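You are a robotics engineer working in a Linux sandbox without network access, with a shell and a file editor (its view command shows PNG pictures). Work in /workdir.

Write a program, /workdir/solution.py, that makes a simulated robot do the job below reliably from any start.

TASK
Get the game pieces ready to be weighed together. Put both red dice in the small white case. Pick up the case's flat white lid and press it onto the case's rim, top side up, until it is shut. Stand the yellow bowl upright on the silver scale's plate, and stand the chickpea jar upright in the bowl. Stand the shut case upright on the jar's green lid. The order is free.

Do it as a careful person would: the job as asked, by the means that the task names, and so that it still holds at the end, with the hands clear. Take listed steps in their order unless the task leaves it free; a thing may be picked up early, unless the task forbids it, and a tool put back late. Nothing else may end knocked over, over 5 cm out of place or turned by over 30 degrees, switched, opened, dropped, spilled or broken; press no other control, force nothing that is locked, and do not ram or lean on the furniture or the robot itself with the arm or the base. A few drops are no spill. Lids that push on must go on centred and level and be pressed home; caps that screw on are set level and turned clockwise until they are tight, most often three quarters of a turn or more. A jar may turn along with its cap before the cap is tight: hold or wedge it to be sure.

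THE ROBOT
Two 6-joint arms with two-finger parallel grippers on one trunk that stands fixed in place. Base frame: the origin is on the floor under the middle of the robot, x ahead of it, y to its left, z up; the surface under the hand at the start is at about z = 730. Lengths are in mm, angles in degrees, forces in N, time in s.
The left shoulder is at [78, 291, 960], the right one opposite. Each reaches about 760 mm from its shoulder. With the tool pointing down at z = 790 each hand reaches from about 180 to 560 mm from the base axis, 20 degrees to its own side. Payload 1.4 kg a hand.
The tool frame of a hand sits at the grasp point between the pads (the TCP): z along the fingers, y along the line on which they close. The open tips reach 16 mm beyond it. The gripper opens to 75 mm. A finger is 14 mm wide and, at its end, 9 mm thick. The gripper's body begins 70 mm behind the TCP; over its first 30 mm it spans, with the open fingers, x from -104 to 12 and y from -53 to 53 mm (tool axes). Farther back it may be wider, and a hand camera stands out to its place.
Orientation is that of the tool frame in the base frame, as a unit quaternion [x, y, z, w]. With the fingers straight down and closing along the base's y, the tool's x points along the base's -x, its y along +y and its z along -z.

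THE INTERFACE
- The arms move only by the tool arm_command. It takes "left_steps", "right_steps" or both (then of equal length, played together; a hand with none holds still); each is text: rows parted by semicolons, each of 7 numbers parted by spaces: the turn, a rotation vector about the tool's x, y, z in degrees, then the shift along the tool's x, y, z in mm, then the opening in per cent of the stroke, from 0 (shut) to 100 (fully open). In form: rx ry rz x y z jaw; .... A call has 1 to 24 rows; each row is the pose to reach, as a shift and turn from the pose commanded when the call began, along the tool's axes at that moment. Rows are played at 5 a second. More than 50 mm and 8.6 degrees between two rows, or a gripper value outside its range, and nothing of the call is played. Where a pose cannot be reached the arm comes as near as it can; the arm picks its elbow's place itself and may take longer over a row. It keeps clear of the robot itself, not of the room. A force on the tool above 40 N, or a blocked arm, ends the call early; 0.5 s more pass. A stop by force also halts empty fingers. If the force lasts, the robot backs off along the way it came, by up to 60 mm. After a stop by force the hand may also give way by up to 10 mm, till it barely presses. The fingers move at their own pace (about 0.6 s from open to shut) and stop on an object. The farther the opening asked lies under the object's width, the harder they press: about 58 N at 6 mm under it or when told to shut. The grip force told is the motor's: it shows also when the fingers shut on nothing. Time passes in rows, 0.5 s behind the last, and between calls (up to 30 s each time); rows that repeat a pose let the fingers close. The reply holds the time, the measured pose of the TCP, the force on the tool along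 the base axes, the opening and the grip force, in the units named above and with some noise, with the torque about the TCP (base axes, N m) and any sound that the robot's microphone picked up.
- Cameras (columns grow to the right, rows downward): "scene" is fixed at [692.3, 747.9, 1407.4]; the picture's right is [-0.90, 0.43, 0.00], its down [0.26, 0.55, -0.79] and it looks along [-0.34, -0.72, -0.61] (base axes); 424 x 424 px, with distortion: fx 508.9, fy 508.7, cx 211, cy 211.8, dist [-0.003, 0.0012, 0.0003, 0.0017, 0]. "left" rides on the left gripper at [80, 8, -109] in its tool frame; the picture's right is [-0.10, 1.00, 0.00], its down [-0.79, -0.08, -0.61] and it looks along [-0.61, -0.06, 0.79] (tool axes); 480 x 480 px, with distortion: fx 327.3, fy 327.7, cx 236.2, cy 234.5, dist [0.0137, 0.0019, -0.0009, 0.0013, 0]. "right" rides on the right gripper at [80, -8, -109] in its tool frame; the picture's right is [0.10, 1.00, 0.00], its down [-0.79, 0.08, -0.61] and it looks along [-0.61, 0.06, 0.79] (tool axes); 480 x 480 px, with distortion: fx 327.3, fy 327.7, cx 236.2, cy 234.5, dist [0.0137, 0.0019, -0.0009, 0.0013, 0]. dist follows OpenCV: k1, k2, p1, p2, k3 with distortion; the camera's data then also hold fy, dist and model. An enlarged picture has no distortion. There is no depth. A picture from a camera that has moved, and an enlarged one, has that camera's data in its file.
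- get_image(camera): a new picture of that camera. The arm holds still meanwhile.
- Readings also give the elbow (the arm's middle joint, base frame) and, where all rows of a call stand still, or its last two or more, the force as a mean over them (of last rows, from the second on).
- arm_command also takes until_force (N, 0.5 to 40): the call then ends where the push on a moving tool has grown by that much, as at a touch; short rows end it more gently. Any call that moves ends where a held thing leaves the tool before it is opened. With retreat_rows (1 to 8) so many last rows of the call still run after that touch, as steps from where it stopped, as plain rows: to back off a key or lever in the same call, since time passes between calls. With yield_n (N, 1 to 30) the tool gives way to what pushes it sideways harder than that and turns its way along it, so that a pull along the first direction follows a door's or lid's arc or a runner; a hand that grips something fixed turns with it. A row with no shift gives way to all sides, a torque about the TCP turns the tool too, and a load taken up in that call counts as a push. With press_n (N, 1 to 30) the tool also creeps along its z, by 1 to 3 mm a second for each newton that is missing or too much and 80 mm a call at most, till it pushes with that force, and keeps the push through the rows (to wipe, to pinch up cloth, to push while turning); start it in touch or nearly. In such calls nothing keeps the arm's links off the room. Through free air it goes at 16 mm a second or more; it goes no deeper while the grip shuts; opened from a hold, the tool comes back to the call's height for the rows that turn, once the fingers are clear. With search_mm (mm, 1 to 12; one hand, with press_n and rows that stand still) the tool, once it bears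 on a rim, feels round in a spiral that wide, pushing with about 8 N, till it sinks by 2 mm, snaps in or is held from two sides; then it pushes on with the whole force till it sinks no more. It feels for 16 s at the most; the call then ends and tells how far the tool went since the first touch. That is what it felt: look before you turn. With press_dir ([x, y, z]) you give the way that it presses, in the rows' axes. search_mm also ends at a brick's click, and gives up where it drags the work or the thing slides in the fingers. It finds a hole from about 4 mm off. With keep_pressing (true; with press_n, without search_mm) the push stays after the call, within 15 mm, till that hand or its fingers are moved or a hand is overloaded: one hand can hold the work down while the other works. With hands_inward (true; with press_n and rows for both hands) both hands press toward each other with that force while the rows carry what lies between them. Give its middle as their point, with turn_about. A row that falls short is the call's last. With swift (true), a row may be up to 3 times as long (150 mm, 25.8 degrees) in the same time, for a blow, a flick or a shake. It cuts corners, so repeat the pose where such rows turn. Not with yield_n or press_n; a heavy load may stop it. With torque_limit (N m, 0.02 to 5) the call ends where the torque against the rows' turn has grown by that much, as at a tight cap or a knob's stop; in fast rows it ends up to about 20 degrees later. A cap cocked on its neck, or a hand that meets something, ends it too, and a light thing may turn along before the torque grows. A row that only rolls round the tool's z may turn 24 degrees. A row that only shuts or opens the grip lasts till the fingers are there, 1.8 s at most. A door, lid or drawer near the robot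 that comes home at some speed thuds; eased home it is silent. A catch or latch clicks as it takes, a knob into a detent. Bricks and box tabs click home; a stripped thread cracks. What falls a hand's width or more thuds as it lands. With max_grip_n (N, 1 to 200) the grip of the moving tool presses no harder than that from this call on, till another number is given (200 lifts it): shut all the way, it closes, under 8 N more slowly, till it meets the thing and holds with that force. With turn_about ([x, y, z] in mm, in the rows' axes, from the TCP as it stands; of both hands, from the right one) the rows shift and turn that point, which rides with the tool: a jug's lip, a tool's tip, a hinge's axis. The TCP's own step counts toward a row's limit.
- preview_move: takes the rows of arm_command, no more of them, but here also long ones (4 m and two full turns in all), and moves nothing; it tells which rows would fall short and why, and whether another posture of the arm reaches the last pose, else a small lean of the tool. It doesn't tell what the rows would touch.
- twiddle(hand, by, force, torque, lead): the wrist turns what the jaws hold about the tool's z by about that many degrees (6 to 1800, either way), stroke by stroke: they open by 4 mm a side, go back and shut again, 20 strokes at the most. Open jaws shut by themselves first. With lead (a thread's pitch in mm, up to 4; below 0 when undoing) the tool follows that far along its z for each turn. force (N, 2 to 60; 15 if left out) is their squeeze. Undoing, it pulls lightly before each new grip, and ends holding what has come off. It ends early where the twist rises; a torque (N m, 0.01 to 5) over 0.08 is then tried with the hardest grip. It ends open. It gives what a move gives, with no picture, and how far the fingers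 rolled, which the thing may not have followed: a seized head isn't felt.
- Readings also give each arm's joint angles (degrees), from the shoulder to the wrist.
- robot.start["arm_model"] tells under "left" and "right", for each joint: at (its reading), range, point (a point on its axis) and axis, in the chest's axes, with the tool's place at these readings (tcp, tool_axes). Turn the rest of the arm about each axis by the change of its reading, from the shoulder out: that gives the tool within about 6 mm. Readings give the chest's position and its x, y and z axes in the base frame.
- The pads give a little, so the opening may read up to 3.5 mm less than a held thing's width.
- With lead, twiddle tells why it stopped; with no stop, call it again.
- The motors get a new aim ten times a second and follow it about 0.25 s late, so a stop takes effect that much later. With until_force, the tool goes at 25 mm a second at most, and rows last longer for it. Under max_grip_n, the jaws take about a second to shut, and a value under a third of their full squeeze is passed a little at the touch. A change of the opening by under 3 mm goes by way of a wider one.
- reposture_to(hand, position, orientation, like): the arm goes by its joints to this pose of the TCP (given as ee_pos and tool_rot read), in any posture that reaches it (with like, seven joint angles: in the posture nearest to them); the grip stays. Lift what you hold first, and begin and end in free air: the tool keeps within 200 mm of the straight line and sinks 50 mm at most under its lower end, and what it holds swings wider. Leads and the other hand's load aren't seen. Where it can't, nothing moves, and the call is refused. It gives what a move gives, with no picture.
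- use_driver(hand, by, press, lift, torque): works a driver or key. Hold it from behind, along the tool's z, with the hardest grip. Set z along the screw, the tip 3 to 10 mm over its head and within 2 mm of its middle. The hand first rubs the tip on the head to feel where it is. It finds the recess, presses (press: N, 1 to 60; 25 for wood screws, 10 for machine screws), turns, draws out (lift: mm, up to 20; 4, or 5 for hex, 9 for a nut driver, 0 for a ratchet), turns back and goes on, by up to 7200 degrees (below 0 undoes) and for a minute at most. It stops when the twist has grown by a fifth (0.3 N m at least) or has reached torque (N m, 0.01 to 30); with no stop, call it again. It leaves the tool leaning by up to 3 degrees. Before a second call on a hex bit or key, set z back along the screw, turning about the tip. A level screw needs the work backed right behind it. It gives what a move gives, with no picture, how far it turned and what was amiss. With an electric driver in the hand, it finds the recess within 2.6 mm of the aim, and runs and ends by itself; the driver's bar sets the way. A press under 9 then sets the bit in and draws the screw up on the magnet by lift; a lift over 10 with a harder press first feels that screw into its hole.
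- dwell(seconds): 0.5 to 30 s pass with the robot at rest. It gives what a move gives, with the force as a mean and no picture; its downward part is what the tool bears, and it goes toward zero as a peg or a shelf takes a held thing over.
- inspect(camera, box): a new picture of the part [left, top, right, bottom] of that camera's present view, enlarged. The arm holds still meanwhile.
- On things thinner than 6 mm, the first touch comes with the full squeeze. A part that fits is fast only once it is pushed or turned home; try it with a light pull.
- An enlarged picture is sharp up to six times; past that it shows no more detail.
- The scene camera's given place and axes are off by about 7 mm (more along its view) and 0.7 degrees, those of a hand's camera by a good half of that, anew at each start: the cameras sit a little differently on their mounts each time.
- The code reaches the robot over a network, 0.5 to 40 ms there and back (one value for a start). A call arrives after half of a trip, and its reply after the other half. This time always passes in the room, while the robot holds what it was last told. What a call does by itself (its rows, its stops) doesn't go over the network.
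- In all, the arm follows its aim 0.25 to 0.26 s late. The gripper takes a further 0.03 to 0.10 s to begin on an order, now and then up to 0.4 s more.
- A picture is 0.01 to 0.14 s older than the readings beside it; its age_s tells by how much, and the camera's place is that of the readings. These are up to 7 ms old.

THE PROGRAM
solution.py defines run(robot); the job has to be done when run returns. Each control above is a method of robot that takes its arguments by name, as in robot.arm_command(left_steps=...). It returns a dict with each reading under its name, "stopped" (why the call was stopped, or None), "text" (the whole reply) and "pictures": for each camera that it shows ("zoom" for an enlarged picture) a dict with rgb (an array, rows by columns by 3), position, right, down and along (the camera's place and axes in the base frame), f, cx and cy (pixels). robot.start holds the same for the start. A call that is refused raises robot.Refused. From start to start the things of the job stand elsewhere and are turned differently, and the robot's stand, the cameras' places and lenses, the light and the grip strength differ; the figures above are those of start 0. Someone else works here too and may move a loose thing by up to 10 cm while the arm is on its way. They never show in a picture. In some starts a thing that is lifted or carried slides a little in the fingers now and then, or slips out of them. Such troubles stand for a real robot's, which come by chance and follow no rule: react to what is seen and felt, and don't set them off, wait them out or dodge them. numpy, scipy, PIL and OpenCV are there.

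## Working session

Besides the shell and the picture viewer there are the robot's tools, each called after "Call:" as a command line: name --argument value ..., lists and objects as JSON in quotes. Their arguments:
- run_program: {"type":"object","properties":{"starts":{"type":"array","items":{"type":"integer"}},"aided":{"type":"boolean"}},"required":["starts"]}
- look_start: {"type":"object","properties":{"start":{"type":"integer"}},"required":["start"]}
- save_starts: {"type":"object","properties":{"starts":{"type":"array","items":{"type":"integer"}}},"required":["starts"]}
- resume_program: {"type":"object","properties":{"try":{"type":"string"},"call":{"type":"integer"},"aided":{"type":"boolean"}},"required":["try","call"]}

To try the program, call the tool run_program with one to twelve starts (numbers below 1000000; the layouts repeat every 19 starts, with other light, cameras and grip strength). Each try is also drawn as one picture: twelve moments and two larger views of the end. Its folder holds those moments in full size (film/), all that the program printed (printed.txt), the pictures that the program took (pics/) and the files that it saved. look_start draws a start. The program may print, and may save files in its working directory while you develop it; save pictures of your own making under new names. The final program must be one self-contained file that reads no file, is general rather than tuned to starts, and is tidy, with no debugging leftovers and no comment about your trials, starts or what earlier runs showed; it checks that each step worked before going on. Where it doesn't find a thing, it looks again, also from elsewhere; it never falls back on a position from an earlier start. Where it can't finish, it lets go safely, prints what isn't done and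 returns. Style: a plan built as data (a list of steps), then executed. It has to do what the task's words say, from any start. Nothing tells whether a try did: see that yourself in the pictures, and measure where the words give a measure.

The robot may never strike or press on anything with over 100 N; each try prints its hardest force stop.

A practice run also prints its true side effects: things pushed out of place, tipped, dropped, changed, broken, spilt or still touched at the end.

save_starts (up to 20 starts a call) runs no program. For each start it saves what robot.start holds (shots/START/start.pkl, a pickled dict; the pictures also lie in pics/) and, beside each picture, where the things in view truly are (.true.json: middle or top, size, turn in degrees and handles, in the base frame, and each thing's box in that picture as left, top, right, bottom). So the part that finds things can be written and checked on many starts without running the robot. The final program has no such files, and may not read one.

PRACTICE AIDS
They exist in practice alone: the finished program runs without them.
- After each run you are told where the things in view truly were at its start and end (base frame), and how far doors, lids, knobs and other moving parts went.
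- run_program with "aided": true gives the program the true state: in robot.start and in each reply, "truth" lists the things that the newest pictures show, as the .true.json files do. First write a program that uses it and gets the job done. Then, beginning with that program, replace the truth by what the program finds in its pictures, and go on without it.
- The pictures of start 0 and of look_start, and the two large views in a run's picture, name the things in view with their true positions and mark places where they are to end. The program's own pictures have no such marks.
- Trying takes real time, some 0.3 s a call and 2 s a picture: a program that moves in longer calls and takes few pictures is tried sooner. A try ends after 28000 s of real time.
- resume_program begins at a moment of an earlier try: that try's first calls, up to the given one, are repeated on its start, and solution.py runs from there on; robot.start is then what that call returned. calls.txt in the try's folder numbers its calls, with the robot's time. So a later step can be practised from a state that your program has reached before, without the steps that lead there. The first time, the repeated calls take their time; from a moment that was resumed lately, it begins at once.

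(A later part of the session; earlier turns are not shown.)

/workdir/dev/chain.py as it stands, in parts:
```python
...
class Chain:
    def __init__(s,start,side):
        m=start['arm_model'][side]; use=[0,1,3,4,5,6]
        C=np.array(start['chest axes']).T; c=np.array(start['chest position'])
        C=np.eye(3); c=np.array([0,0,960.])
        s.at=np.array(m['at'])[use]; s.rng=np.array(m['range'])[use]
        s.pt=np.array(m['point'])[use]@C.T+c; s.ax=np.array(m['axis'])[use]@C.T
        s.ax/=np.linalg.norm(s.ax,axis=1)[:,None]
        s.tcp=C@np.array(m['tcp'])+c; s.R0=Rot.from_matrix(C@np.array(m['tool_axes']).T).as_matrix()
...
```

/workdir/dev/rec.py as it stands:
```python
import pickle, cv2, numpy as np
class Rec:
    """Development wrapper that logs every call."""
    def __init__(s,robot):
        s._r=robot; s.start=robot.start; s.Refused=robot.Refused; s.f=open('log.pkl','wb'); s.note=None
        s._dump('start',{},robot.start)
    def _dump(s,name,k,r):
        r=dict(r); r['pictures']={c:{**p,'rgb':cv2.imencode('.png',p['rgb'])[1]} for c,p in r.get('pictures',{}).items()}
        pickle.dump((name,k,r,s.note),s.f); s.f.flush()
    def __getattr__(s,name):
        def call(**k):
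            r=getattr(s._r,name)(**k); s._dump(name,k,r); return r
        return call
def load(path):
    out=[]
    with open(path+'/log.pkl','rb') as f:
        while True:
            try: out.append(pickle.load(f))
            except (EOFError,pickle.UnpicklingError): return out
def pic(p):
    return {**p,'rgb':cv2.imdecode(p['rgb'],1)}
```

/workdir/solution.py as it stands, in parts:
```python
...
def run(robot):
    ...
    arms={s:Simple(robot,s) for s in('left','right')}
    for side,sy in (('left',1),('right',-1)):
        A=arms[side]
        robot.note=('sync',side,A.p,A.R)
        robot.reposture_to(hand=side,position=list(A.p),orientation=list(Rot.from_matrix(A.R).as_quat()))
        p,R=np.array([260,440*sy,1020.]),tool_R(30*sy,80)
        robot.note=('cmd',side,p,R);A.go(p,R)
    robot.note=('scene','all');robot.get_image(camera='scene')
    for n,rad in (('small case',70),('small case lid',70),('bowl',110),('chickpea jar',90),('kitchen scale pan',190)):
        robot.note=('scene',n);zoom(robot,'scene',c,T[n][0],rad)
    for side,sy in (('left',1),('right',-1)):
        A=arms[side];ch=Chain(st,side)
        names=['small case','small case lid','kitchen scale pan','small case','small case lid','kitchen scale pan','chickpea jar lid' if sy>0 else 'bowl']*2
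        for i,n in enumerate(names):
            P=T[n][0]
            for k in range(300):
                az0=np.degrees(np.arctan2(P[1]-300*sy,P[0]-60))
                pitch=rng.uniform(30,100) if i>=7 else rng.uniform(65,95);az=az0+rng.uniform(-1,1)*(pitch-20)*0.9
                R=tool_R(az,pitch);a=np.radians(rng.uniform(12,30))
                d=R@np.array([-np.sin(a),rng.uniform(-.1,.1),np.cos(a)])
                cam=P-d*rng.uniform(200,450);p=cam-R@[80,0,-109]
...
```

View /workdir/pics/m.png

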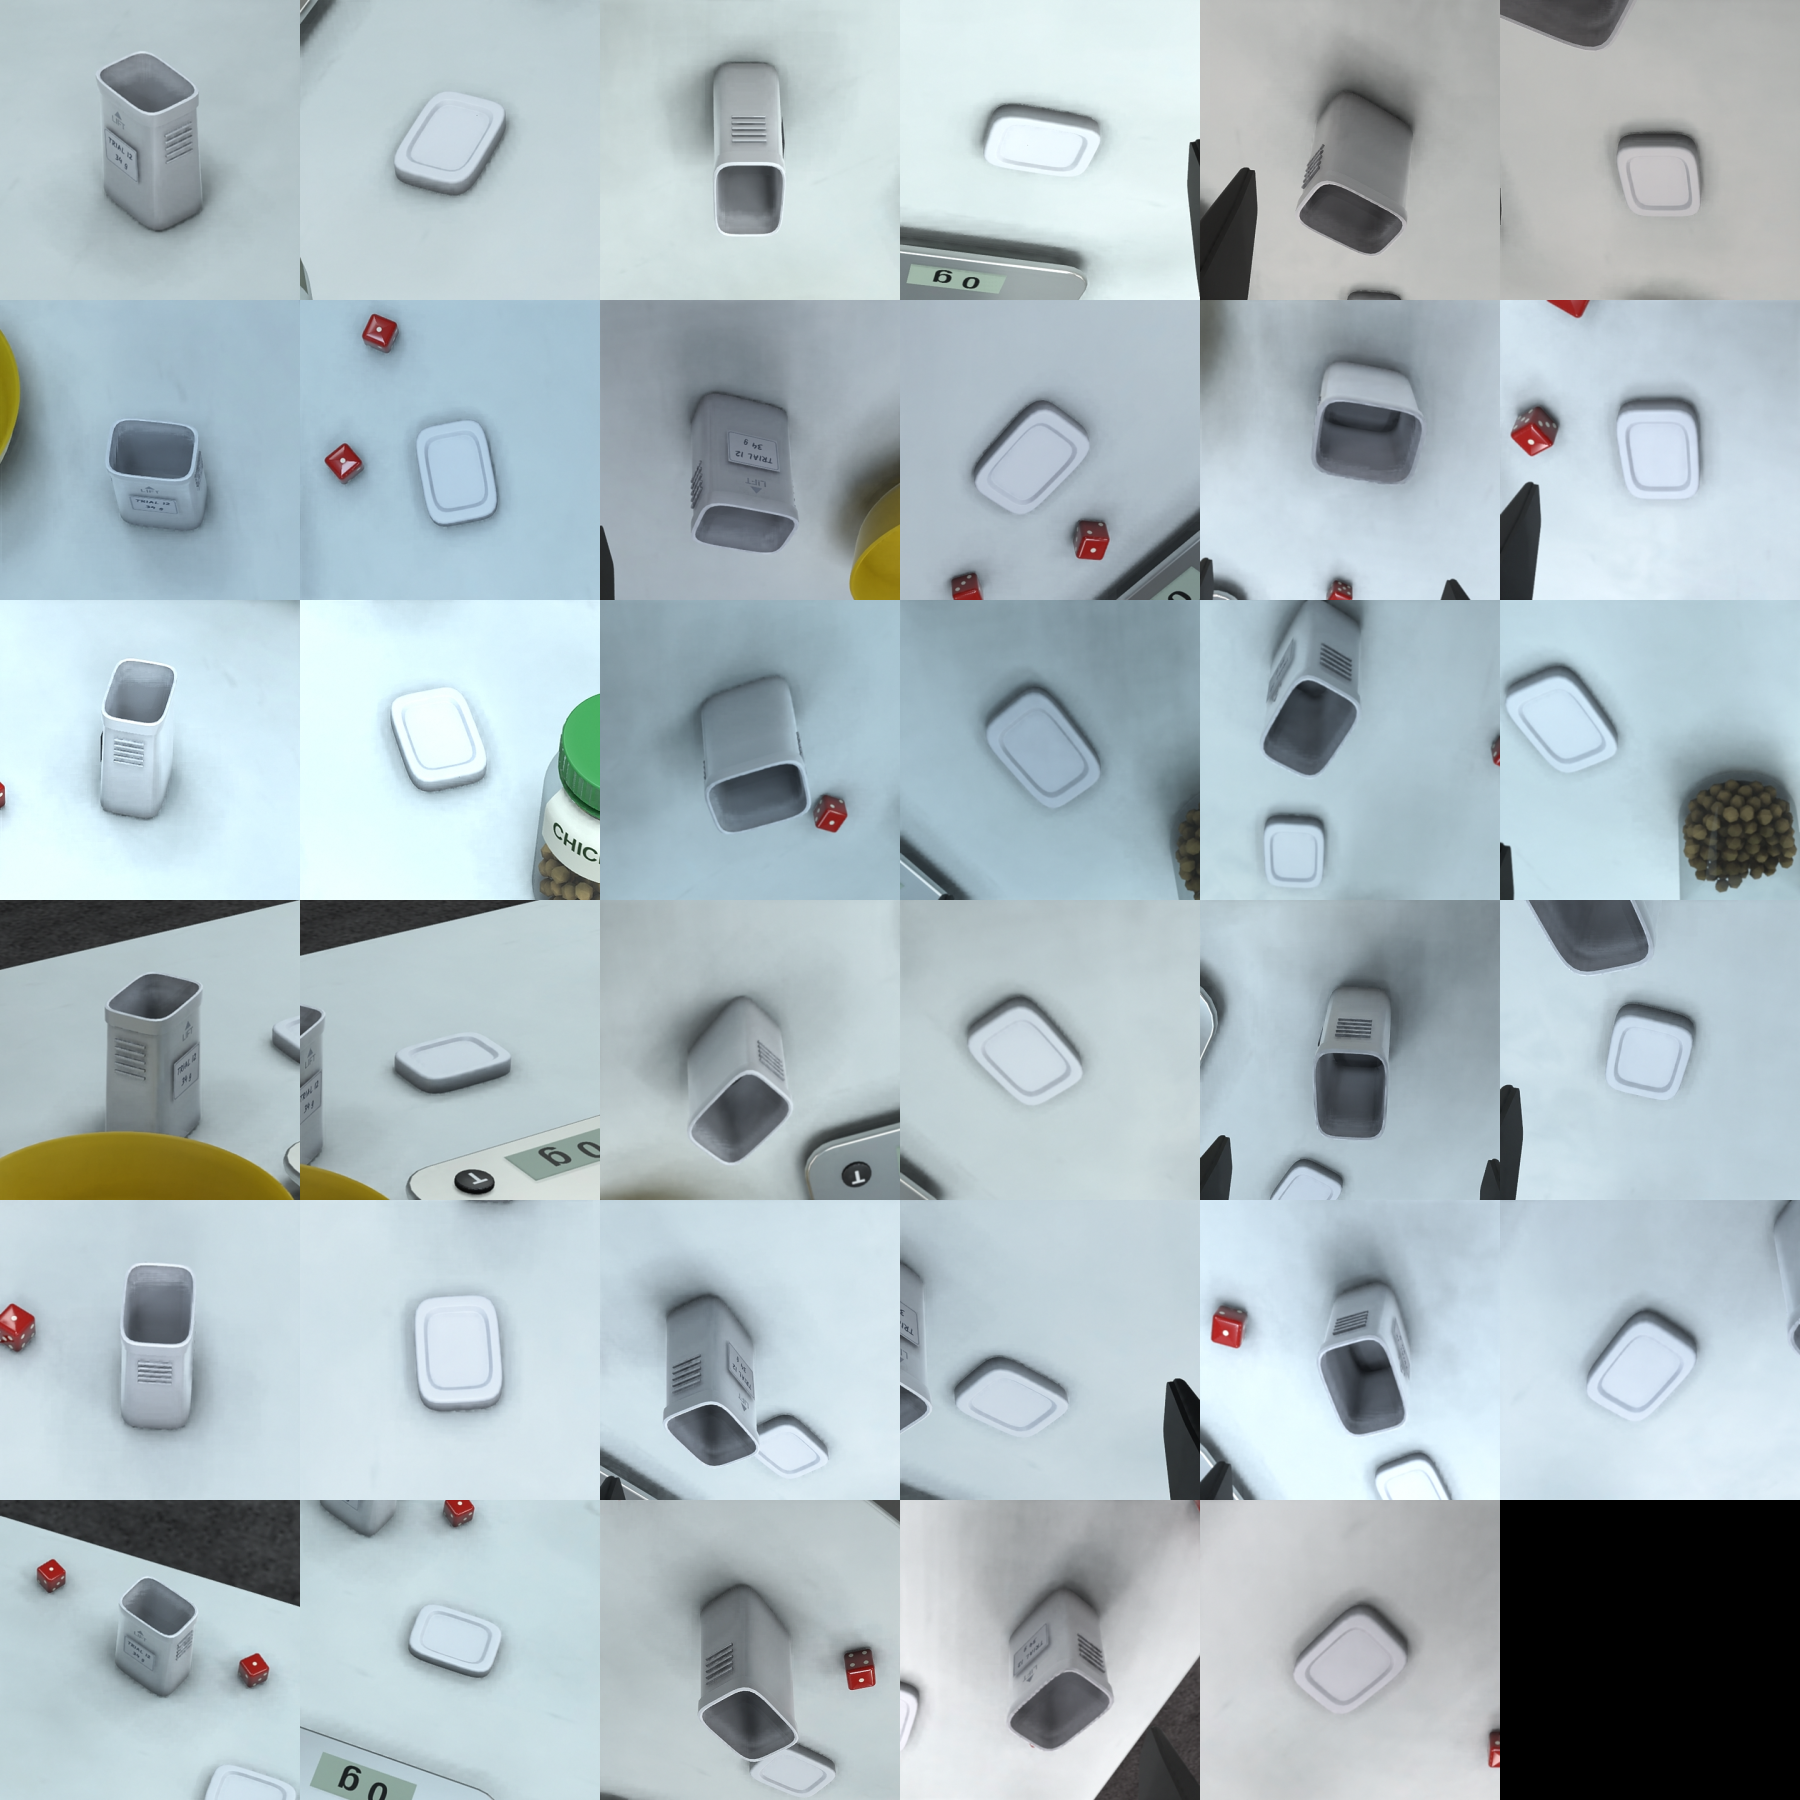

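```bash
cd /workdir; cat > dev/vis0.py <<'E'
import numpy as np, cv2
from scipy.spatial import ConvexHull
from scipy.spatial.transform import Rotation as Rot
def pose(R=np.eye(3),p=(0,0,0)):
    T=np.eye(4);T[:3,:3]=R;T[:3,3]=p;return T
def inv(T):
    return pose(T[:3,:3].T,-T[:3,:3].T@T[:3,3])
def apply(T,X): return X@T[:3,:3].T+T[:3,3]
def turn(v): return cv2.Rodrigues(np.radians(np.asarray(v,float)))[0]
def unturn(R): return np.degrees(Rot.from_matrix(R).as_rotvec())
def ring(a,b,r,z,x=0,y=0,n=7):
    t=np.radians((np.arange(4)[:,None]*90+np.linspace(0,90,n)).ravel())
    sx,sy=np.repeat([1,-1,-1,1],n),np.repeat([1,1,-1,-1],n)
    return np.c_[x+sx*(a-r)+r*np.cos(t),y+sy*(b-r)+r*np.sin(t),np.full(4*n,float(z))]
def circle(r,z,x=0,y=0,n=48):
    t=np.arange(n)*2*np.pi/n
    return np.c_[x+r*np.cos(t),y+r*np.sin(t),np.full(n,float(z))]
PAR=dict(
 case=dict(ba=23,bb=16,br=8,oa=24,ob=17,orr=9,ia=22.3,ib=15.3,ir=7.5,_h=71,zc=65),
 lid=dict(a=29,b=20.5,r=10,ta=28.5,tb=20,_h=9.5,ga=22.5,gb=14.5,gr=6,gz=9),
 scale=dict(_a=85,_b=110,r=18,ta=84,tb=109,_h=18,z0=8,dx=-5,dy=-85,da=33,db=13,bx=55,by=-86,brr=10),
 bowl=dict(r=69,_h=56,r1=65,r2=58,r3=47,r4=30),
 jar=dict(r=28.7,_h=111,z0=96,rt=28,g=34),
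 die=dict(_a=8,c=1.2))
def build(name,p):
    class P:pass
    P.__init__=lambda s:None
    v=P();v.__dict__.update({k.strip('_'):x for k,x in p.items()})
    if name=='case':
        body=np.vstack([ring(v.ba-1,v.bb-1,v.br-1,0),ring(v.ba,v.bb,v.br,2),ring(v.ba,v.bb,v.br,v.h-3)])
        collar=np.vstack([ring(v.oa,v.ob,v.orr,v.zc),ring(v.oa,v.ob,v.orr,v.h-.3)])
        return [('solid',body,'grey',0),('solid',collar,'grey',0),('top',ring(v.ia,v.ib,v.ir,v.h),'grey',-1)]
    if name=='lid':
        body=np.vstack([ring(v.a-.5,v.b-.5,v.r-.5,0),ring(v.a,v.b,v.r,1),ring(v.a,v.b,v.r,v.h-1.5),ring(v.ta,v.tb,v.r-.5,v.h-.3)])
        return [('solid',body,'grey',0),('near',ring(v.ta,v.tb,v.r-.5,v.h),'grey',1),('top',ring(v.ga,v.gb,v.gr,v.gz),'grey',2)]
    if name=='scale':
        body=np.vstack([ring(v.a,v.b,v.r,v.z0),ring(v.a,v.b,v.r,v.h-1),ring(v.ta,v.tb,v.r-1,v.h)])
        return [('solid',body,'grey',0),('top',ring(v.da,v.db,.5,v.h,v.dx,v.dy,2),'green',1),('top',circle(v.brr,v.h+2,v.bx,v.by,24),'grey',-1)]
    if name=='bowl':
        return [('solid',np.vstack([circle(r,z,n=72) for r,z in((v.r,v.h),(v.r1,40),(v.r2,25),(v.r3,12),(v.r4,0))]),'yellow',1)]
    if name=='jar':
        return [('solid',np.vstack([circle(v.r,v.z0),circle(v.r,v.h-1),circle(v.rt,v.h)]),'green',1),('near',circle(v.rt,v.h),'grey',1),
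                ('solid',np.vstack([circle(v.g-3,0),circle(v.g,4),circle(v.g,78)]),'grey',0)]
    if name=='die':
        s=np.array([[x,y,z] for x in(-1,1) for y in(-1,1) for z in(-1,1)])
        return [('solid',np.vstack([s*(v.a-v.c*(1-e)) for e in np.eye(3)])+[0,0,v.a],'red',1)]
class Shape:
    def __init__(s,parts):
        s.parts=parts
        s.hulls=[np.unique(ConvexHull(X).equations.round(4),axis=0) if k=='solid' else None for k,X,_,_ in parts]
def hidden(planes,eye,X,slack=0.8):
    a=planes[:,:3]@eye+planes[:,3]; b=X@planes[:,:3].T+planes[:,3]
    a=a+slack;b=b+slack
    with np.errstate(divide='ignore',invalid='ignore'): t=a/(a-b)
    lo=np.where(a>0,np.where(b<0,t,2),0).max(1); hi=np.where((a<=0)&(b>0),t,1).min(1)
    return lo<hi
class Picture:
    def __init__(s,d):
        s.rgb=d['rgb'];s.n=s.rgb.shape[0];s.f=np.array([d['f'],d.get('fy',d['f'])]);s.c=np.array([d['cx'],d['cy']])
        s.k=np.array(d.get('dist',np.zeros(5)));s.cache={}
        s.T=pose(Rot.from_matrix(np.column_stack([d['right'],d['down'],d['along']])).as_matrix(),d['position'])
    def project(s,X):
        z=np.maximum(X[...,2],5);x,y=X[...,0]/z,X[...,1]/z;r=np.minimum(x*x+y*y,2);k=s.k;g=1+k[0]*r+k[1]*r*r
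        return np.stack([x*g+2*k[2]*x*y+k[3]*(r+2*x*x),y*g+k[2]*(r+2*y*y)+2*k[3]*x*y],-1)*s.f+s.c
    def channel(s,name,blur=0.8):
        if (name,blur) not in s.cache:
            r,g,b=cv2.split(cv2.GaussianBlur(s.rgb.astype(np.float32),(0,0),blur));t=r+g+b+40
            s.cache[name,blur]={'grey':lambda:np.sqrt(t/400)*2,'red':lambda:(r-np.maximum(g,b))/t*2,'yellow':lambda:(np.minimum(r,g)-b)/t*2,'green':lambda:(g-(r+b)/2)/t*2}[name]()
        return s.cache[name,blur]
def outline(pic,shape,Tco,others=(),count=120):
    """samples: part, i, j, t, X, uv, normal"""
    eye=inv(Tco)[:3,3];out=[]
    for k,(kind,V,ch,pol) in enumerate(shape.parts):
        C=apply(Tco,V)
        if C[:,2].min()<15: continue
        U=pic.project(C)
        if kind=='solid': idx=cv2.convexHull(U.astype(np.float32),returnPoints=False).ravel()
        else:
            if eye[2]-V[0,2]<0.15*np.linalg.norm(eye-V[0]): continue
            idx=np.arange(len(V))
        a,b=idx,np.roll(idx,-1);D=U[b]-U[a];L=np.hypot(*D.T)+1e-9;S=np.r_[0,np.cumsum(L)]
        n=int(np.clip(S[-1]/3,8,count));at=(np.arange(n)+.5)*S[-1]/n;e=np.searchsorted(S,at)-1;t=(at-S[e])/L[e]
        t=t*C[a[e],2]/(t*C[a[e],2]+(1-t)*C[b[e],2])
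        X=V[a[e]]*(1-t[:,None])+V[b[e]]*t[:,None];uv=pic.project(apply(Tco,X))
        N=D[e][:,::-1]*[1,-1]/L[e][:,None]*np.sign((U[a,0]*U[b,1]-U[b,0]*U[a,1]).sum())
        ok=(uv>4).all(1)&(uv<pic.n-5).all(1)
        if kind=='near':
            out3=np.cross(V[b[e]]-V[a[e]],[0,0,1]);out3/=np.linalg.norm(out3,axis=1)[:,None]+1e-9
            ok&=(out3*(eye-X)).sum(1)>0.2*np.linalg.norm(eye)
        for m,H in enumerate(shape.hulls):
            if H is not None and m!=k and kind=='solid':
                far=X+(X-eye)*.5 if ch=='grey' else X
                ok&=~hidden(H,eye,far,0.3)
        for T,H,slack in others:
            ok&=~hidden(H,inv(T)[:3,3],apply(inv(T)@Tco,X),slack)
        if ok.any(): out.append(dict(k=k,a=a[e][ok],b=b[e][ok],t=t[ok],X=X[ok],uv=uv[ok],N=N[ok],ch=ch,pol=pol))
    return out
def profiles(pic,s,reach,blur,step=1.):
    o=np.arange(-reach-3,reach+3+1e-6,step);N=s['N'];Tn=N[:,::-1]*[1,-1];I=pic.channel(s['ch'],blur);v=0
    for w in(-1.5,0,1.5):
        P=(s['uv'][:,None]+o[None,:,None]*N[:,None]+w*Tn[:,None]).astype(np.float32)
        v=v+cv2.remap(I,P[...,0],P[...,1],cv2.INTER_LINEAR,borderMode=cv2.BORDER_REPLICATE)/3
    g=(v[:,2:-4]-v[:,4:-2])
    if s['pol']==2: g=(v[:,:-6]+v[:,6:])/2-v[:,3:-3]
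    elif s['pol']==0: g=np.abs(g)
    else: g=g*s['pol']
    return o[3:-3],g
def measure(pic,s,reach,blur=0.8):
    o,g=profiles(pic,s,int(np.ceil(reach))+1,blur)
    peak=(g[:,1:-1]>=g[:,:-2])&(g[:,1:-1]>g[:,2:])&(g[:,1:-1]>0.012)
    m=np.where(peak,np.sqrt(np.maximum(g[:,1:-1],0))*np.exp(-.5*(o[1:-1]/(.8*reach))**2),0)
    i=m.argmax(1)+1;r=np.arange(len(i));l,c,h=g[r,i-1],g[r,i],g[r,i+1]
    ok=m.max(1)>0
    d=o[i]+np.where(ok,.5*(l-h)/np.minimum(l-2*c+h,-1e-9),0)
    return d,np.where(ok,c/(c+0.03),0)
def jac6(pic,s,Tco):
    C=apply(Tco,s['X']);z=C[:,2];N=s['N']*pic.f
    g=np.c_[N[:,0]/z,N[:,1]/z,-(N[:,0]*C[:,0]+N[:,1]*C[:,1])/z**2]
    return np.c_[g,np.radians(np.cross(C-Tco[:3,3],g))]
def draw(im,samples,col=(255,0,255)):
    for s in samples:
        for u in s['uv']: cv2.circle(im,(int(u[0]*16),int(u[1]*16)),8,col,-1,cv2.LINE_AA,4)
NAMES={'small case':'case','small case lid':'lid','bowl':'bowl','chickpea jar lid':'jar','dice':'die','kitchen scale pan':'scale'}
def truth_poses(truth):
    out=[]
    for t in truth:
        if t['name'] in NAMES:
            n=NAMES[t['name']];p=np.array(t.get('centre',t.get('top')),float);R=turn([0,0,t['yaw']]);p[2]=730
            if n=='scale':p=p-R@[0,17.5,0]
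            out.append((n,pose(R,p)))
    return out
E
cat > /tmp/v.py <<'E'
import sys;sys.path.insert(0,'/workdir/dev')
from rec import *
from vis0 import *
SH={n:Shape(build(n,p)) for n,p in PAR.items()}
def fit_cam(P,objs,Tc,stages=(14,8,5,3,2)):
    for reach in stages:
        for it in range(2):
            A=[];b=[];W=[]
            for n,T in objs:
                Tco=inv(Tc)@T
                for s in outline(P,SH[n],Tco):
                    d,w=measure(P,s,reach,max(.8,reach/6));J=jac6(P,s,Tco)
                    J[:,3:]+=np.radians(np.cross(Tco[:3,3],J[:,:3]))
                    A.append(J);b.append(d);W.append(w)
            A=np.vstack(A);b=np.concatenate(b);W=np.concatenate(W);x=np.zeros(6)
            for k in range(5):
                w=W/(1+((b-A@x)/(reach*.4))**2)
                x=np.linalg.solve(A.T@(A*w[:,None])+np.diag([1,1,1,50,50,50.])*.1*reach**2,A.T@(w*b))
            Tc=Tc@inv(pose(turn(x[3:]),x[:3]))
    return Tc
if __name__=='__main__':
  rows=[]
  for s in map(int,sys.argv[1:]):
    L=load(f'runs/005_start{s}');objs=truth_poses(L[0][2]['truth']);row=[]
    for name,k,r,note in L[1:]:
        if note==('scene','all'):
            P=Picture(pic(r['pictures']['scene']));Tc=fit_cam(P,objs,P.T);print(np.round(Tc[:3,3]-P.T[:3,3],1),unturn(Tc[:3,:3]@P.T[:3,:3].T).round(2))
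        elif note[0]=='scene':
            P=Picture(pic(r['pictures']['zoom']));im=P.rgb[:,:,::-1].copy()
            for n,T in objs: draw(im,outline(P,SH[n],inv(Tc)@T))
            row.append(im)
    rows.append(np.hstack([row[i] for i in(0,1,2,3,4)]))
  cv2.imwrite('/workdir/pics/m.png',np.vstack(rows))
E
cp /tmp/v.py dev/fitcam.py; python3 /tmp/v.py 0 7
```

```text
[-4.8  1.6 -4.2] [-0.15 -0.57 -0.14]
[-2.8  0.5  1. ] [-0.04 -0.38  0.21]
```

View /workdir/pics/m.png

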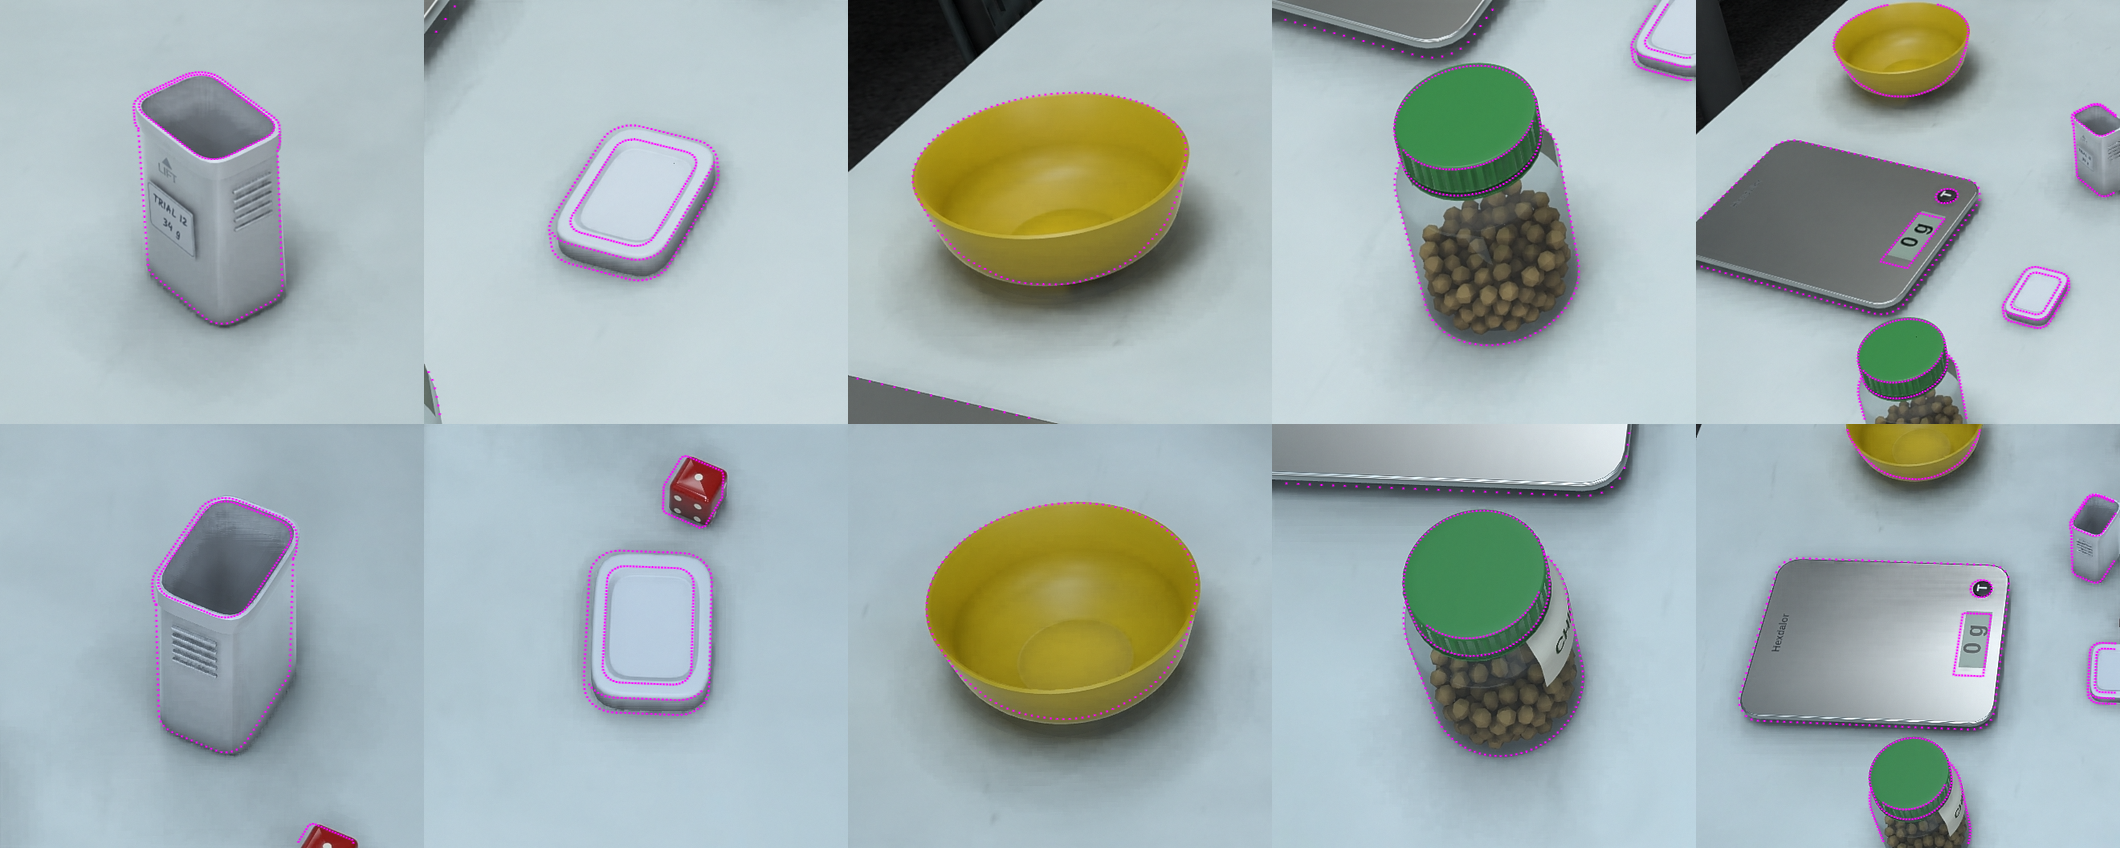

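```bash
cd /workdir; cat >> dev/vis0.py <<'E'
def field(pic,ch,blur):
    key=('field',ch,blur)
    if key not in pic.cache:
        I=pic.channel(ch,blur);gx=cv2.Sobel(I,cv2.CV_32F,1,0)/4*blur;gy=cv2.Sobel(I,cv2.CV_32F,0,1)/4*blur
        m=np.hypot(gx,gy)+(0.03 if ch=='grey' else 0.06)
        pic.cache[key]=(gx/m,gy/m)
    return pic.cache[key]
def score_at(pic,s,uv,blur,N=None):
    gx,gy=field(pic,s['ch'],blur);N=s['N'] if N is None else N
    u=np.clip(np.rint(uv).astype(int),0,pic.n-1);i=u[...,1]*pic.n+u[...,0]
    x,y=gx.ravel()[i],gy.ravel()[i];a=x*N[...,0]+y*N[...,1];b=np.abs(x*N[...,1]-y*N[...,0])
    return (a*s['pol'] if s['pol'] in(1,-1) else np.abs(a))-b
E
cat > dev/bundle.py <<'E'
import sys;sys.path.insert(0,'/workdir/dev')
from rec import *
from vis0 import *
from fitcam import fit_cam,SH
import glob,pickle
data=[]
for run in sorted(glob.glob('runs/005_start*')):
    L=load(run);objs=truth_poses(L[0][2]['truth']);S=dict(run=run,objs=objs,pics=[],cams=[],start={k:v for k,v in L[0][2].items() if k!='pictures'})
    for name,k,r,note in L[1:]:
        if 'time' in r:last=r
        if not r['pictures']:continue
        raw=list(r['pictures'].values())[0];P=Picture(pic(raw))
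        if note==('scene','all'):
            S['cams'].append(dict(kind='scene',T=fit_cam(P,objs,P.T),T0=P.T))
        elif note[0]=='hand' and name=='get_image':
            side=note[1];tcp=np.array(last[side+'_ee_pos']);best=(-1e9,)
            sh=np.stack(np.meshgrid(np.arange(-75,76,3),np.arange(-75,76,3)),-1).reshape(-1,1,2)
            Tc=P.T
            for rep in range(2):
              best=(-1e9,)
              for roll in np.arange(-6,7,1.5)/(1+rep):
                Q=turn(Tc[:3,2]*roll);T1=pose(Q,tcp-Q@tcp)@Tc
                sc=0
                for n,T in objs:
                    for s in outline(P,SH[n],inv(T1)@T,count=30):
                        sc=sc+score_at(P,s,s['uv']+sh/(1+rep*2),2.5).sum(1)
                if np.ndim(sc) and sc.max()>best[0]:best=(sc.max(),T1,sh[sc.argmax(),0]/(1+rep*2))
              _,T1,d=best;Q=turn(T1[:3,:3]@np.degrees(np.array([d[1],-d[0],0])/P.f[0]*(1.4 if rep==0 else 1.4)));Tc=pose(Q,tcp-Q@tcp)@T1
            Tc=fit_cam(P,objs,Tc,(20,12,8,5,3,2))
            S['cams'].append(dict(kind=side,T=Tc,T0=P.T,read={k:v for k,v in last.items() if k not in('pictures','truth','text')}))
        S['pics'].append((len(S['cams'])-1,raw))
    data.append(S);print(run,flush=True)
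pickle.dump(data,open('dev/data.pkl','wb'))
E
time python3 dev/bundle.py
cat > dev/bundle2.py <<'E'
import sys;sys.path.insert(0,'/workdir/dev')
from rec import *
from vis0 import *
import pickle,copy
np.set_printoptions(precision=2,suppress=True,linewidth=170)
data=pickle.load(open('dev/data.pkl','rb'))
keys=[(n,k) for n in PAR for k in PAR[n] if not k.startswith('_')]
ki={k:i for i,k in enumerate(keys)};N=len(keys)
for S in data:
    S['io']=N;N+=3*len(S['objs']);S['ic']=N;N+=6*len(S['cams']);S['o0']=S.get('o0',copy.deepcopy(S['objs']))
PAR0=copy.deepcopy(PAR)
for reach in map(float,sys.argv[1:]):
    SH={n:Shape(build(n,p)) for n,p in PAR.items()}
    dV={(n,k):[(b[1]-a[1])/.1 for a,b in zip(SH[n].parts,build(n,{**PAR[n],k:PAR[n][k]+.1}))] for n,k in keys}
    H=np.zeros((N,N));g=np.zeros(N);stat={}
    for S in data:
        for c in S['cams']:c['q']=[0,0]
        for ci,raw in S['pics']:
            P=Picture(pic(raw));cam=S['cams'][ci];Tc=cam['T']
            for oi,(n,T) in enumerate(S['objs']):
                Tco=inv(Tc)@T
                others=[(inv(Tc)@T2,h,-1) for o2,(n2,T2) in enumerate(S['objs']) if o2!=oi for h in SH[n2].hulls if h is not None]
                for s in outline(P,SH[n],Tco,others):
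                    ppm=P.f[0]/Tco[2,3];rc=max(2,reach*max(1,ppm*.6))
                    d,w=measure(P,s,rc,max(.8,rc/6));J=jac6(P,s,Tco)
                    if cam['kind']!='scene' and 'dist' in raw: w=w*(s['uv'][:,1]<190+np.clip(1-np.abs(s['uv'][:,0]-240)/75,0,.3)*450)
                    cam['q'][0]+=(w*(np.abs(d)<1)).sum() if 'dist' in raw else 0;cam['q'][1]+=w.sum() if 'dist' in raw else 0
                    sig=np.hypot(.4,.25*ppm);w=w/(1+(d/(.35*rc))**2)**2/sig**2/8
                    st=stat.setdefault((n,s['k'],cam['kind']=='scene'),[]);st+=list((d/ppm)[w>0]) if ppm>1.2 else []
                    Rw=Tc[:3,:3];Jo=np.c_[(J[:,:3]@Rw.T)[:,:2],(J[:,3:]@Rw.T)[:,2]]
                    Jc=J.copy();Jc[:,3:]+=np.radians(np.cross(Tco[:3,3],J[:,:3]))
                    ks=[k for k in keys if k[0]==n];G=J[:,:3]@Tco[:3,:3]
                    Js=np.array([(G*(dV[k][s['k']][s['a']]*(1-s['t'][:,None])+dV[k][s['k']][s['b']]*s['t'][:,None])).sum(1) for k in ks]).T
                    A=np.c_[Js,Jo,Jc];ix=np.r_[[ki[k] for k in ks],S['io']+3*oi+np.arange(3),S['ic']+6*ci+np.arange(6)]
                    H[np.ix_(ix,ix)]+=A.T@(A*w[:,None]);g[ix]+=A.T@(w*d)
        for oi,((n,T),(_,T0)) in enumerate(zip(S['objs'],S['o0'])):
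            e=np.r_[T0[:2,3]-T[:2,3],unturn(T0[:3,:3]@T[:3,:3].T)[2]];ix=S['io']+3*oi+np.arange(3);w=np.array([2,2,2.])
            H[ix,ix]+=w;g[ix]+=w*e
        ix=S['ic']+np.arange(6*len(S['cams']));H[ix,ix]+=np.tile([.003]*3+[.05]*3,len(S['cams']))
    ix=np.arange(len(keys));H[ix,ix]+=.2;g[ix]+=.2*np.array([PAR0[n][k]-PAR[n][k] for n,k in keys])
    x=np.linalg.solve(H,g)*1.3
    for (n,k),v in zip(keys,x):PAR[n][k]=round(float(PAR[n][k]+v),2)
    for S in data:
        for oi,(n,T) in enumerate(S['objs']):
            v=x[S['io']+3*oi:][:3];T[:2,3]+=v[:2];T[:3,:3]=turn([0,0,v[2]])@T[:3,:3]
        for ci,c in enumerate(S['cams']):
            v=x[S['ic']+6*ci:][:6];c['T']=c['T']@inv(pose(turn(v[3:]),v[:3]))
    print(reach,np.abs(x[:len(keys)]).max(),flush=True)
print('PAR=',PAR)
for k,v in sorted(stat.items()):
    if v:print(k,len(v),np.percentile(v,[10,25,50,75,90]))
for n in PAR:
    E=[np.r_[(inv(T0)@T)[:2,3],unturn((inv(T0)@T)[:3,:3])[2]] for S in data for (m,T),(_,T0) in zip(S['objs'],S['o0']) if m==n]
    print(n,np.mean(E,0),np.std(E,0))
pickle.dump(data,open('dev/data2.pkl','wb'))
E
time python3 dev/bundle2.py 5 4 4 3 3 2.5 2.5 2 2
```

```text
runs/005_start0
runs/005_start1
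runs/005_start2
runs/005_start3
runs/005_start4
runs/005_start5
runs/005_start6
runs/005_start7
runs/005_start8
runs/005_start9
5.0 1.9307213651750748
4.0 1.1317483158937092
4.0 0.9183653952606547
3.0 5.182819778074599
3.0 1.5532025604367434
2.5 0.45720151214552973
2.5 0.3708380826915258
Still running in the background as job /tmp/bash_jobs.1000/40ef9cb5ba42 (pid 1415).
real	5m35.263s
user	5m23.370s
sys	0m10.093s
```

```bash
cd /workdir; tail -32 /tmp/bash_jobs.1000/40ef9cb5ba42/stdout; cat > dev/err.py <<'E'
import sys;sys.path.insert(0,'/workdir/dev')
from vis0 import *
import pickle
np.set_printoptions(precision=1,suppress=True,linewidth=170)
data=pickle.load(open('dev/data2.pkl','rb'))
for S in data:
    if S['run'][-1] not in sys.argv[1]:continue
    for c in S['cams']:
        dR=c['T'][:3,:3]@c['T0'][:3,:3].T
        if c['kind']=='scene':print(S['run'],c['T'][:3,3]-c['T0'][:3,3],unturn(dR));continue
        s=c['kind'];r=c['read'];Th=pose(Rot.from_quat(r[s+'_tool_rot']).as_matrix(),r[s+'_ee_pos'])
        Tt=c['T']@inv(c['T0'])@Th;E=inv(Th)@Tt
        print(s[0],np.array(r[s+'_joint angles'])[[0,1,3,4,5,6]].round(),'base',Tt[:3,3]-Th[:3,3],unturn(dR),'tool',E[:3,3],unturn(E[:3,:3]),int(c['q'][1]),round(c['q'][0]/max(c['q'][1],1),2))
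E
python3 dev/err.py 2
```

```text
('case', 0, False) 2735 [-1.06 -0.43  0.03  0.52  1.07]
('case', 0, True) 1133 [-0.71 -0.4  -0.03  0.32  0.69]
('case', 1, False) 1698 [-0.59 -0.2   0.01  0.19  0.59]
('case', 1, True) 502 [-0.18 -0.04  0.03  0.09  0.19]
('case', 2, False) 2730 [-0.53 -0.19  0.    0.16  0.47]
('case', 2, True) 1151 [-0.16 -0.04  0.03  0.09  0.16]
('die', 0, False) 840 [-1.02 -0.55 -0.03  0.27  0.68]
('die', 0, True) 578 [-0.93 -0.35 -0.02  0.28  0.71]
('jar', 0, False) 290 [-0.72 -0.38 -0.01  0.19  0.76]
('jar', 0, True) 1456 [-0.12  0.    0.09  0.32  0.79]
('jar', 1, False) 132 [-0.52 -0.09  0.04  0.43  0.9 ]
('jar', 1, True) 459 [-0.38 -0.18 -0.04  0.07  0.15]
('jar', 2, False) 312 [-1.1  -0.53 -0.03  0.11  0.55]
('jar', 2, True) 1049 [-0.41 -0.18  0.02  0.15  0.45]
('lid', 0, False) 2498 [-0.75 -0.28  0.02  0.34  0.86]
('lid', 0, True) 1570 [-0.46 -0.3  -0.15  0.02  0.15]
('lid', 1, False) 664 [-0.36 -0.11  0.01  0.18  0.38]
('lid', 1, True) 498 [-0.03  0.05  0.17  0.31  0.52]
('lid', 2, False) 1906 [-0.33 -0.19 -0.01  0.13  0.41]
('lid', 2, True) 1201 [-0.2  -0.05  0.06  0.16  0.3 ]
('scale', 0, False) 317 [-1.14 -0.48  0.05  0.6   1.2 ]
('scale', 0, True) 173 [-0.66 -0.35  0.02  0.13  0.27]
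('scale', 1, False) 215 [-0.99 -0.22  0.03  0.28  0.7 ]
('scale', 1, True) 272 [-0.88 -0.43 -0.15  0.58  1.05]
('scale', 2, False) 97 [-1.23 -0.64  0.05  0.86  1.41]
('scale', 2, True) 94 [-0.28 -0.12  0.25  0.57  0.92]
case [0.02 0.1  0.02] [0.32 0.3  0.2 ]
lid [-0.12  0.29  0.02] [0.44 0.32 0.1 ]
scale [-0.02 -0.37 -0.06] [0.57 0.26 0.18]
bowl [ 0.19 -0.09 -0.01] [0.34 0.44 0.01]
jar [0.01 0.1  0.01] [0.52 0.37 0.03]
die [-0.01 -0.    0.  ] [0.29 0.3  0.02]
runs/005_start2 [8.2 1.  1.6] [ 0.4  0.2 -0.2]
l [ 50.  16.  92.  54.  78. -35.] base [ 3.4  0.1 -1.8] [-5.2  3.3  7.7] tool [0.5 3.4 1.7] [ 0.6 -5.  -8.5] 96 0.5
l [35. 35. 73. 68. 94. 48.] base [-6.2 -4.9  0.6] [ 1.6 -2.8  2.7] tool [ 7.1 -3.4 -1.3] [-1.2 -3.1 -2.6] 146 0.79
l [ 33.  46.  54.  60.  76. -34.] base [ 4.   5.7 -4.8] [-10.7   9.4 -16.8] tool [5.6 5.7 2.7] [18.4 -6.9 10. ] 45 0.62
l [ 45.  13.  88.  66.  85. -22.] base [ 2.5  3.4 -0.6] [-2.3  2.2  3.4] tool [2.3 3.6 0.1] [ 2.1 -1.3 -4. ] 240 0.62
l [ 46.  18.  89.  58. 101.  35.] base [ 4.3 -1.1  9.4] [-0.8  2.3  3.3] tool [-7.2 -0.4 -7.4] [ 0.   2.1 -3.5] 273 0.61
l [ 28.  55.  30.  75.  73. -40.] base [ 5.9  3.4 -2.3] [ 0.  -0.4 -3.4] tool [2.2 6.7 1.6] [ 1.1 -0.1  3.2] 101 0.49
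l [34.  6. 85. 73. 99. 28.] base [  0.4  18.5 -11.7] [9.4 9.1 4. ] tool [ 4.8 18.5 10.7] [-9.4  9.9 -1. ] 55 0.68
l [ 41. -14. 130.  33.  73. -27.] base [-2.6  4.8  1.9] [0.7 0.2 0.6] tool [ 3.3 -1.1 -4.6] [-0.3  0.7 -0.5] 336 0.74
l [ 54.  -1. 128.  26. 110.  34.] base [-4.5  3.4  8.2] [ 3.4 -0.7 -1.1] tool [-0.2  2.  -9.8] [-2.3  0.3  2.8] 248 0.6
l [ 30.  44.  69.  34.  71. -27.] base [-11.9 -15.5  10.7] [ 1.3  3.3 -0.8] tool [-13.2 -17.6  -3.6] [ 2.3  2.7 -0.8] 37 0.81
l [ 50.   4. 101.  52.  89.  -2.] base [ 4.8  3.6 -9.7] [-4.8  1.8  4.3] tool [3.7 6.1 9. ] [ 2.3 -2.7 -5.6] 182 0.51
l [ 30.  27.  92.  54.  82. -51.] base [ 6.2 -2.5 -3.3] [-14.8 -16.5   8.7] tool [-2.8  5.7  3.9] [-15.4 -17.1  -6.2] 69 0.69
l [ 27.  15. 108.  23.  77. -19.] base [-5.1  1.8 -3. ] [ 1.  -0.8 -2. ] tool [ 5.5 -2.8 -0.3] [0.2 0.3 2.3] 198 0.65
l [21. 23. 86. 59. 92. 10.] base [-3.9 -0.2  4.7] [-0.2 -0.1  0.8] tool [ 2.7 -0.9 -5.4] [-0.  -0.1 -0.8] 259 0.92
r [41.  3. 96. 72. 89. -2.] base [-0.2 -7.8 -2.2] [-18.1  -6.5  -5.1] tool [ 5.8 -5.5  1.2] [18.2  7.7  2.1] 46 0.57
r [56. 23. 74. 74. 97. 39.] base [-20.4  18.5   0.7] [ 5.9 -3.2 -0.7] tool [13.8 23.7 -3.3] [-4.5 -4.8  1.6] 333 0.69
r [22. 27. 90. 47. 99. 32.] base [-9.2  6.1  7.1] [ 4.5 -5.7 -0.3] tool [ 7.5  4.3 -9.8] [-5.2 -4.8  1.9] 115 0.81
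r [ 32.  -9. 102.  76.  85. -22.] base [ 17.1 -11.1  14.6] [-11.4   0.3  -7.3] tool [ -4.2 -20.3 -14.1] [7.9 9.3 5.8] 46 0.61
r [ 43.  45.  56.  69.  87. -15.] base [-14.6   9.4   0.7] [ 5.1 -4.4 -0.9] tool [-0.3 17.4 -0.6] [ 1.1 -6.7  0.7] 257 0.74
r [ 18.   6. 108.  45.  90.  -2.] base [-11.   10.1  -8.2] [-7.3 -0.4 -3.5] tool [ 9.4 13.3  5.1] [7.8 2.1 0.7] 83 0.49
r [ -9.  16. 109.  40.  89.  -4.] base [ 2.6 -0.8  0.2] [ -7.3 -18.    5.3] tool [-2.7 -0.5  0.5] [  4.1 -18.6  -6.6] 13 0.62
r [ 28.   0. 114.  52.  72. -52.] base [ -4.3   5.  -15.5] [ 10.1 -16.5 -14.4] tool [ 2.1  5.  16. ] [ 19.2 -12.5   7.5] 66 0.53
r [ 32.  10. 106.  45.  78. -29.] base [ 0.9 -2.9  0.9] [-7.5  7.  -8.4] tool [ 1.6 -2.2 -1.6] [0.7 9.8 8.9] 100 0.57
r [  2.  24.  65.  76.  70. -53.] base [-15.3  -5.1   5.7] [ 0.9 -6.6 -1.5] tool [  9.2  10.  -10.4] [ 5.2 -4.4 -0.7] 229 0.75
r [ 25.  -1. 103.  67.  78. -49.] base [ 5.6 -3.   3.8] [-15.7   9.9  -3.9] tool [ 0.4 -6.2 -4.1] [-4.3 17.7  5.3] 44 0.71
r [ 52.  20.  98.  39. 104.  29.] base [-2.8  1.5 -9.5] [-13.3   2.5  -8.2] tool [6.1 2.4 7.6] [14.   7.   2.2] 82 0.52
r [ 22.  41.  59.  65. 106.  48.] base [-1.6  9.3  2.3] [ 4.  -5.4 -0.2] tool [ 4.5  7.6 -4.1] [-5.6 -3.   2.3] 43 0.93
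r [ -5. -33. 162.   1.  96.   5.] base [ 2.5 -1.2  2.6] [10.9 16.5 -7.8] tool [-3.7 -0.6  0.5] [ 1.5 18.5 10.5] 13 0.53
```

```bash
cd /workdir; grep PAR /tmp/bash_jobs.1000/40ef9cb5ba42/stdout
python3 - <<'E'
import pickle,numpy as np,cv2
from scipy.spatial.transform import Rotation as Rot
np.set_printoptions(precision=2,suppress=True,linewidth=170)
ims=[]
for s in range(19):
    d=pickle.load(open(f'shots/{s}/start.pkl','rb'))
    for side in ('left','right'):
        p=d['pictures'][side];R=Rot.from_quat(d[side+'_tool_rot']).as_matrix()
        if s<4:print(s,side,R.T@(p['position']-d[side+'_ee_pos']),R.T@p['along'],R.T@p['right'],p['f'],p['cx'],p['cy'],d[side+'_gripper_width'])
E
python3 - <<'E'
import cv2,numpy as np
a=cv2.imread('/workdir/runs/002_start0/pics/002_left.png');b=cv2.imread('/workdir/shots/13/pics/000_right.png')
g=lambda i:(255*(i/255.)**.6).astype(np.uint8)
cv2.imwrite('/workdir/pics/m.png',np.hstack([cv2.resize(g(i)[160:420,60:420],None,fx=2.4,fy=2.4,interpolation=cv2.INTER_CUBIC) for i in(a,b)]))
E
```

```text
PAR= {'case': {'ba': 23.1, 'bb': 16.21, 'br': 9.19, 'oa': 22.22, 'ob': 15.67, 'orr': 8.93, 'ia': 21.98, 'ib': 15.47, 'ir': 8.5, '_h': 71, 'zc': 65.0}, 'lid': {'a': 27.58, 'b': 19.46, 'r': 10.94, 'ta': 27.63, 'tb': 19.35, '_h': 9.5, 'ga': 20.34, 'gb': 14.41, 'gr': 8.31, 'gz': 9.08}, 'scale': {'_a': 85, '_b': 110, 'r': 20.12, 'ta': 84.29, 'tb': 109.38, '_h': 18, 'z0': 10.18, 'dx': -0.83, 'dy': -85.73, 'da': 30.09, 'db': 12.07, 'bx': 55.13, 'by': -86.01, 'brr': 9.29}, 'bowl': {'r': 69.38, '_h': 56, 'r1': 64.46, 'r2': 59.88, 'r3': 44.98, 'r4': 28.13}, 'jar': {'r': 28.63, '_h': 111, 'z0': 92.92, 'rt': 28.22, 'g': 33.81}, 'die': {'_a': 8, 'c': 2.84}}
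0 left [  80.35    7.39 -108.83] [-0.61 -0.06  0.79] [-0.1  1.   0. ] 327.3 236.2 234.5 75.1
0 right [  79.22   -8.27 -109.07] [-0.61  0.06  0.79] [ 0.1  1.  -0. ] 327.3 236.2 234.5 75.0
1 left [  79.37    7.41 -108.55] [-0.61 -0.06  0.79] [-0.1  1.   0. ] 327.3 236.2 234.5 75.0
1 right [  79.22   -7.25 -108.79] [-0.61  0.06  0.79] [0.1 1.  0. ] 327.3 236.2 234.5 74.8
2 left [  80.66    6.73 -108.81] [-0.61 -0.06  0.79] [-0.1  1.   0. ] 327.3 236.2 234.5 75.0
2 right [  79.72   -8.37 -109.07] [-0.61  0.06  0.79] [0.1 1.  0. ] 327.3 236.2 234.5 75.0
3 left [  79.13    8.2  -109.34] [-0.61 -0.06  0.79] [-0.1  1.  -0. ] 327.3 236.2 234.5 74.9
3 right [  80.34   -6.97 -108.85] [-0.61  0.06  0.79] [0.1 1.  0. ] 327.3 236.2 234.5 74.9
```

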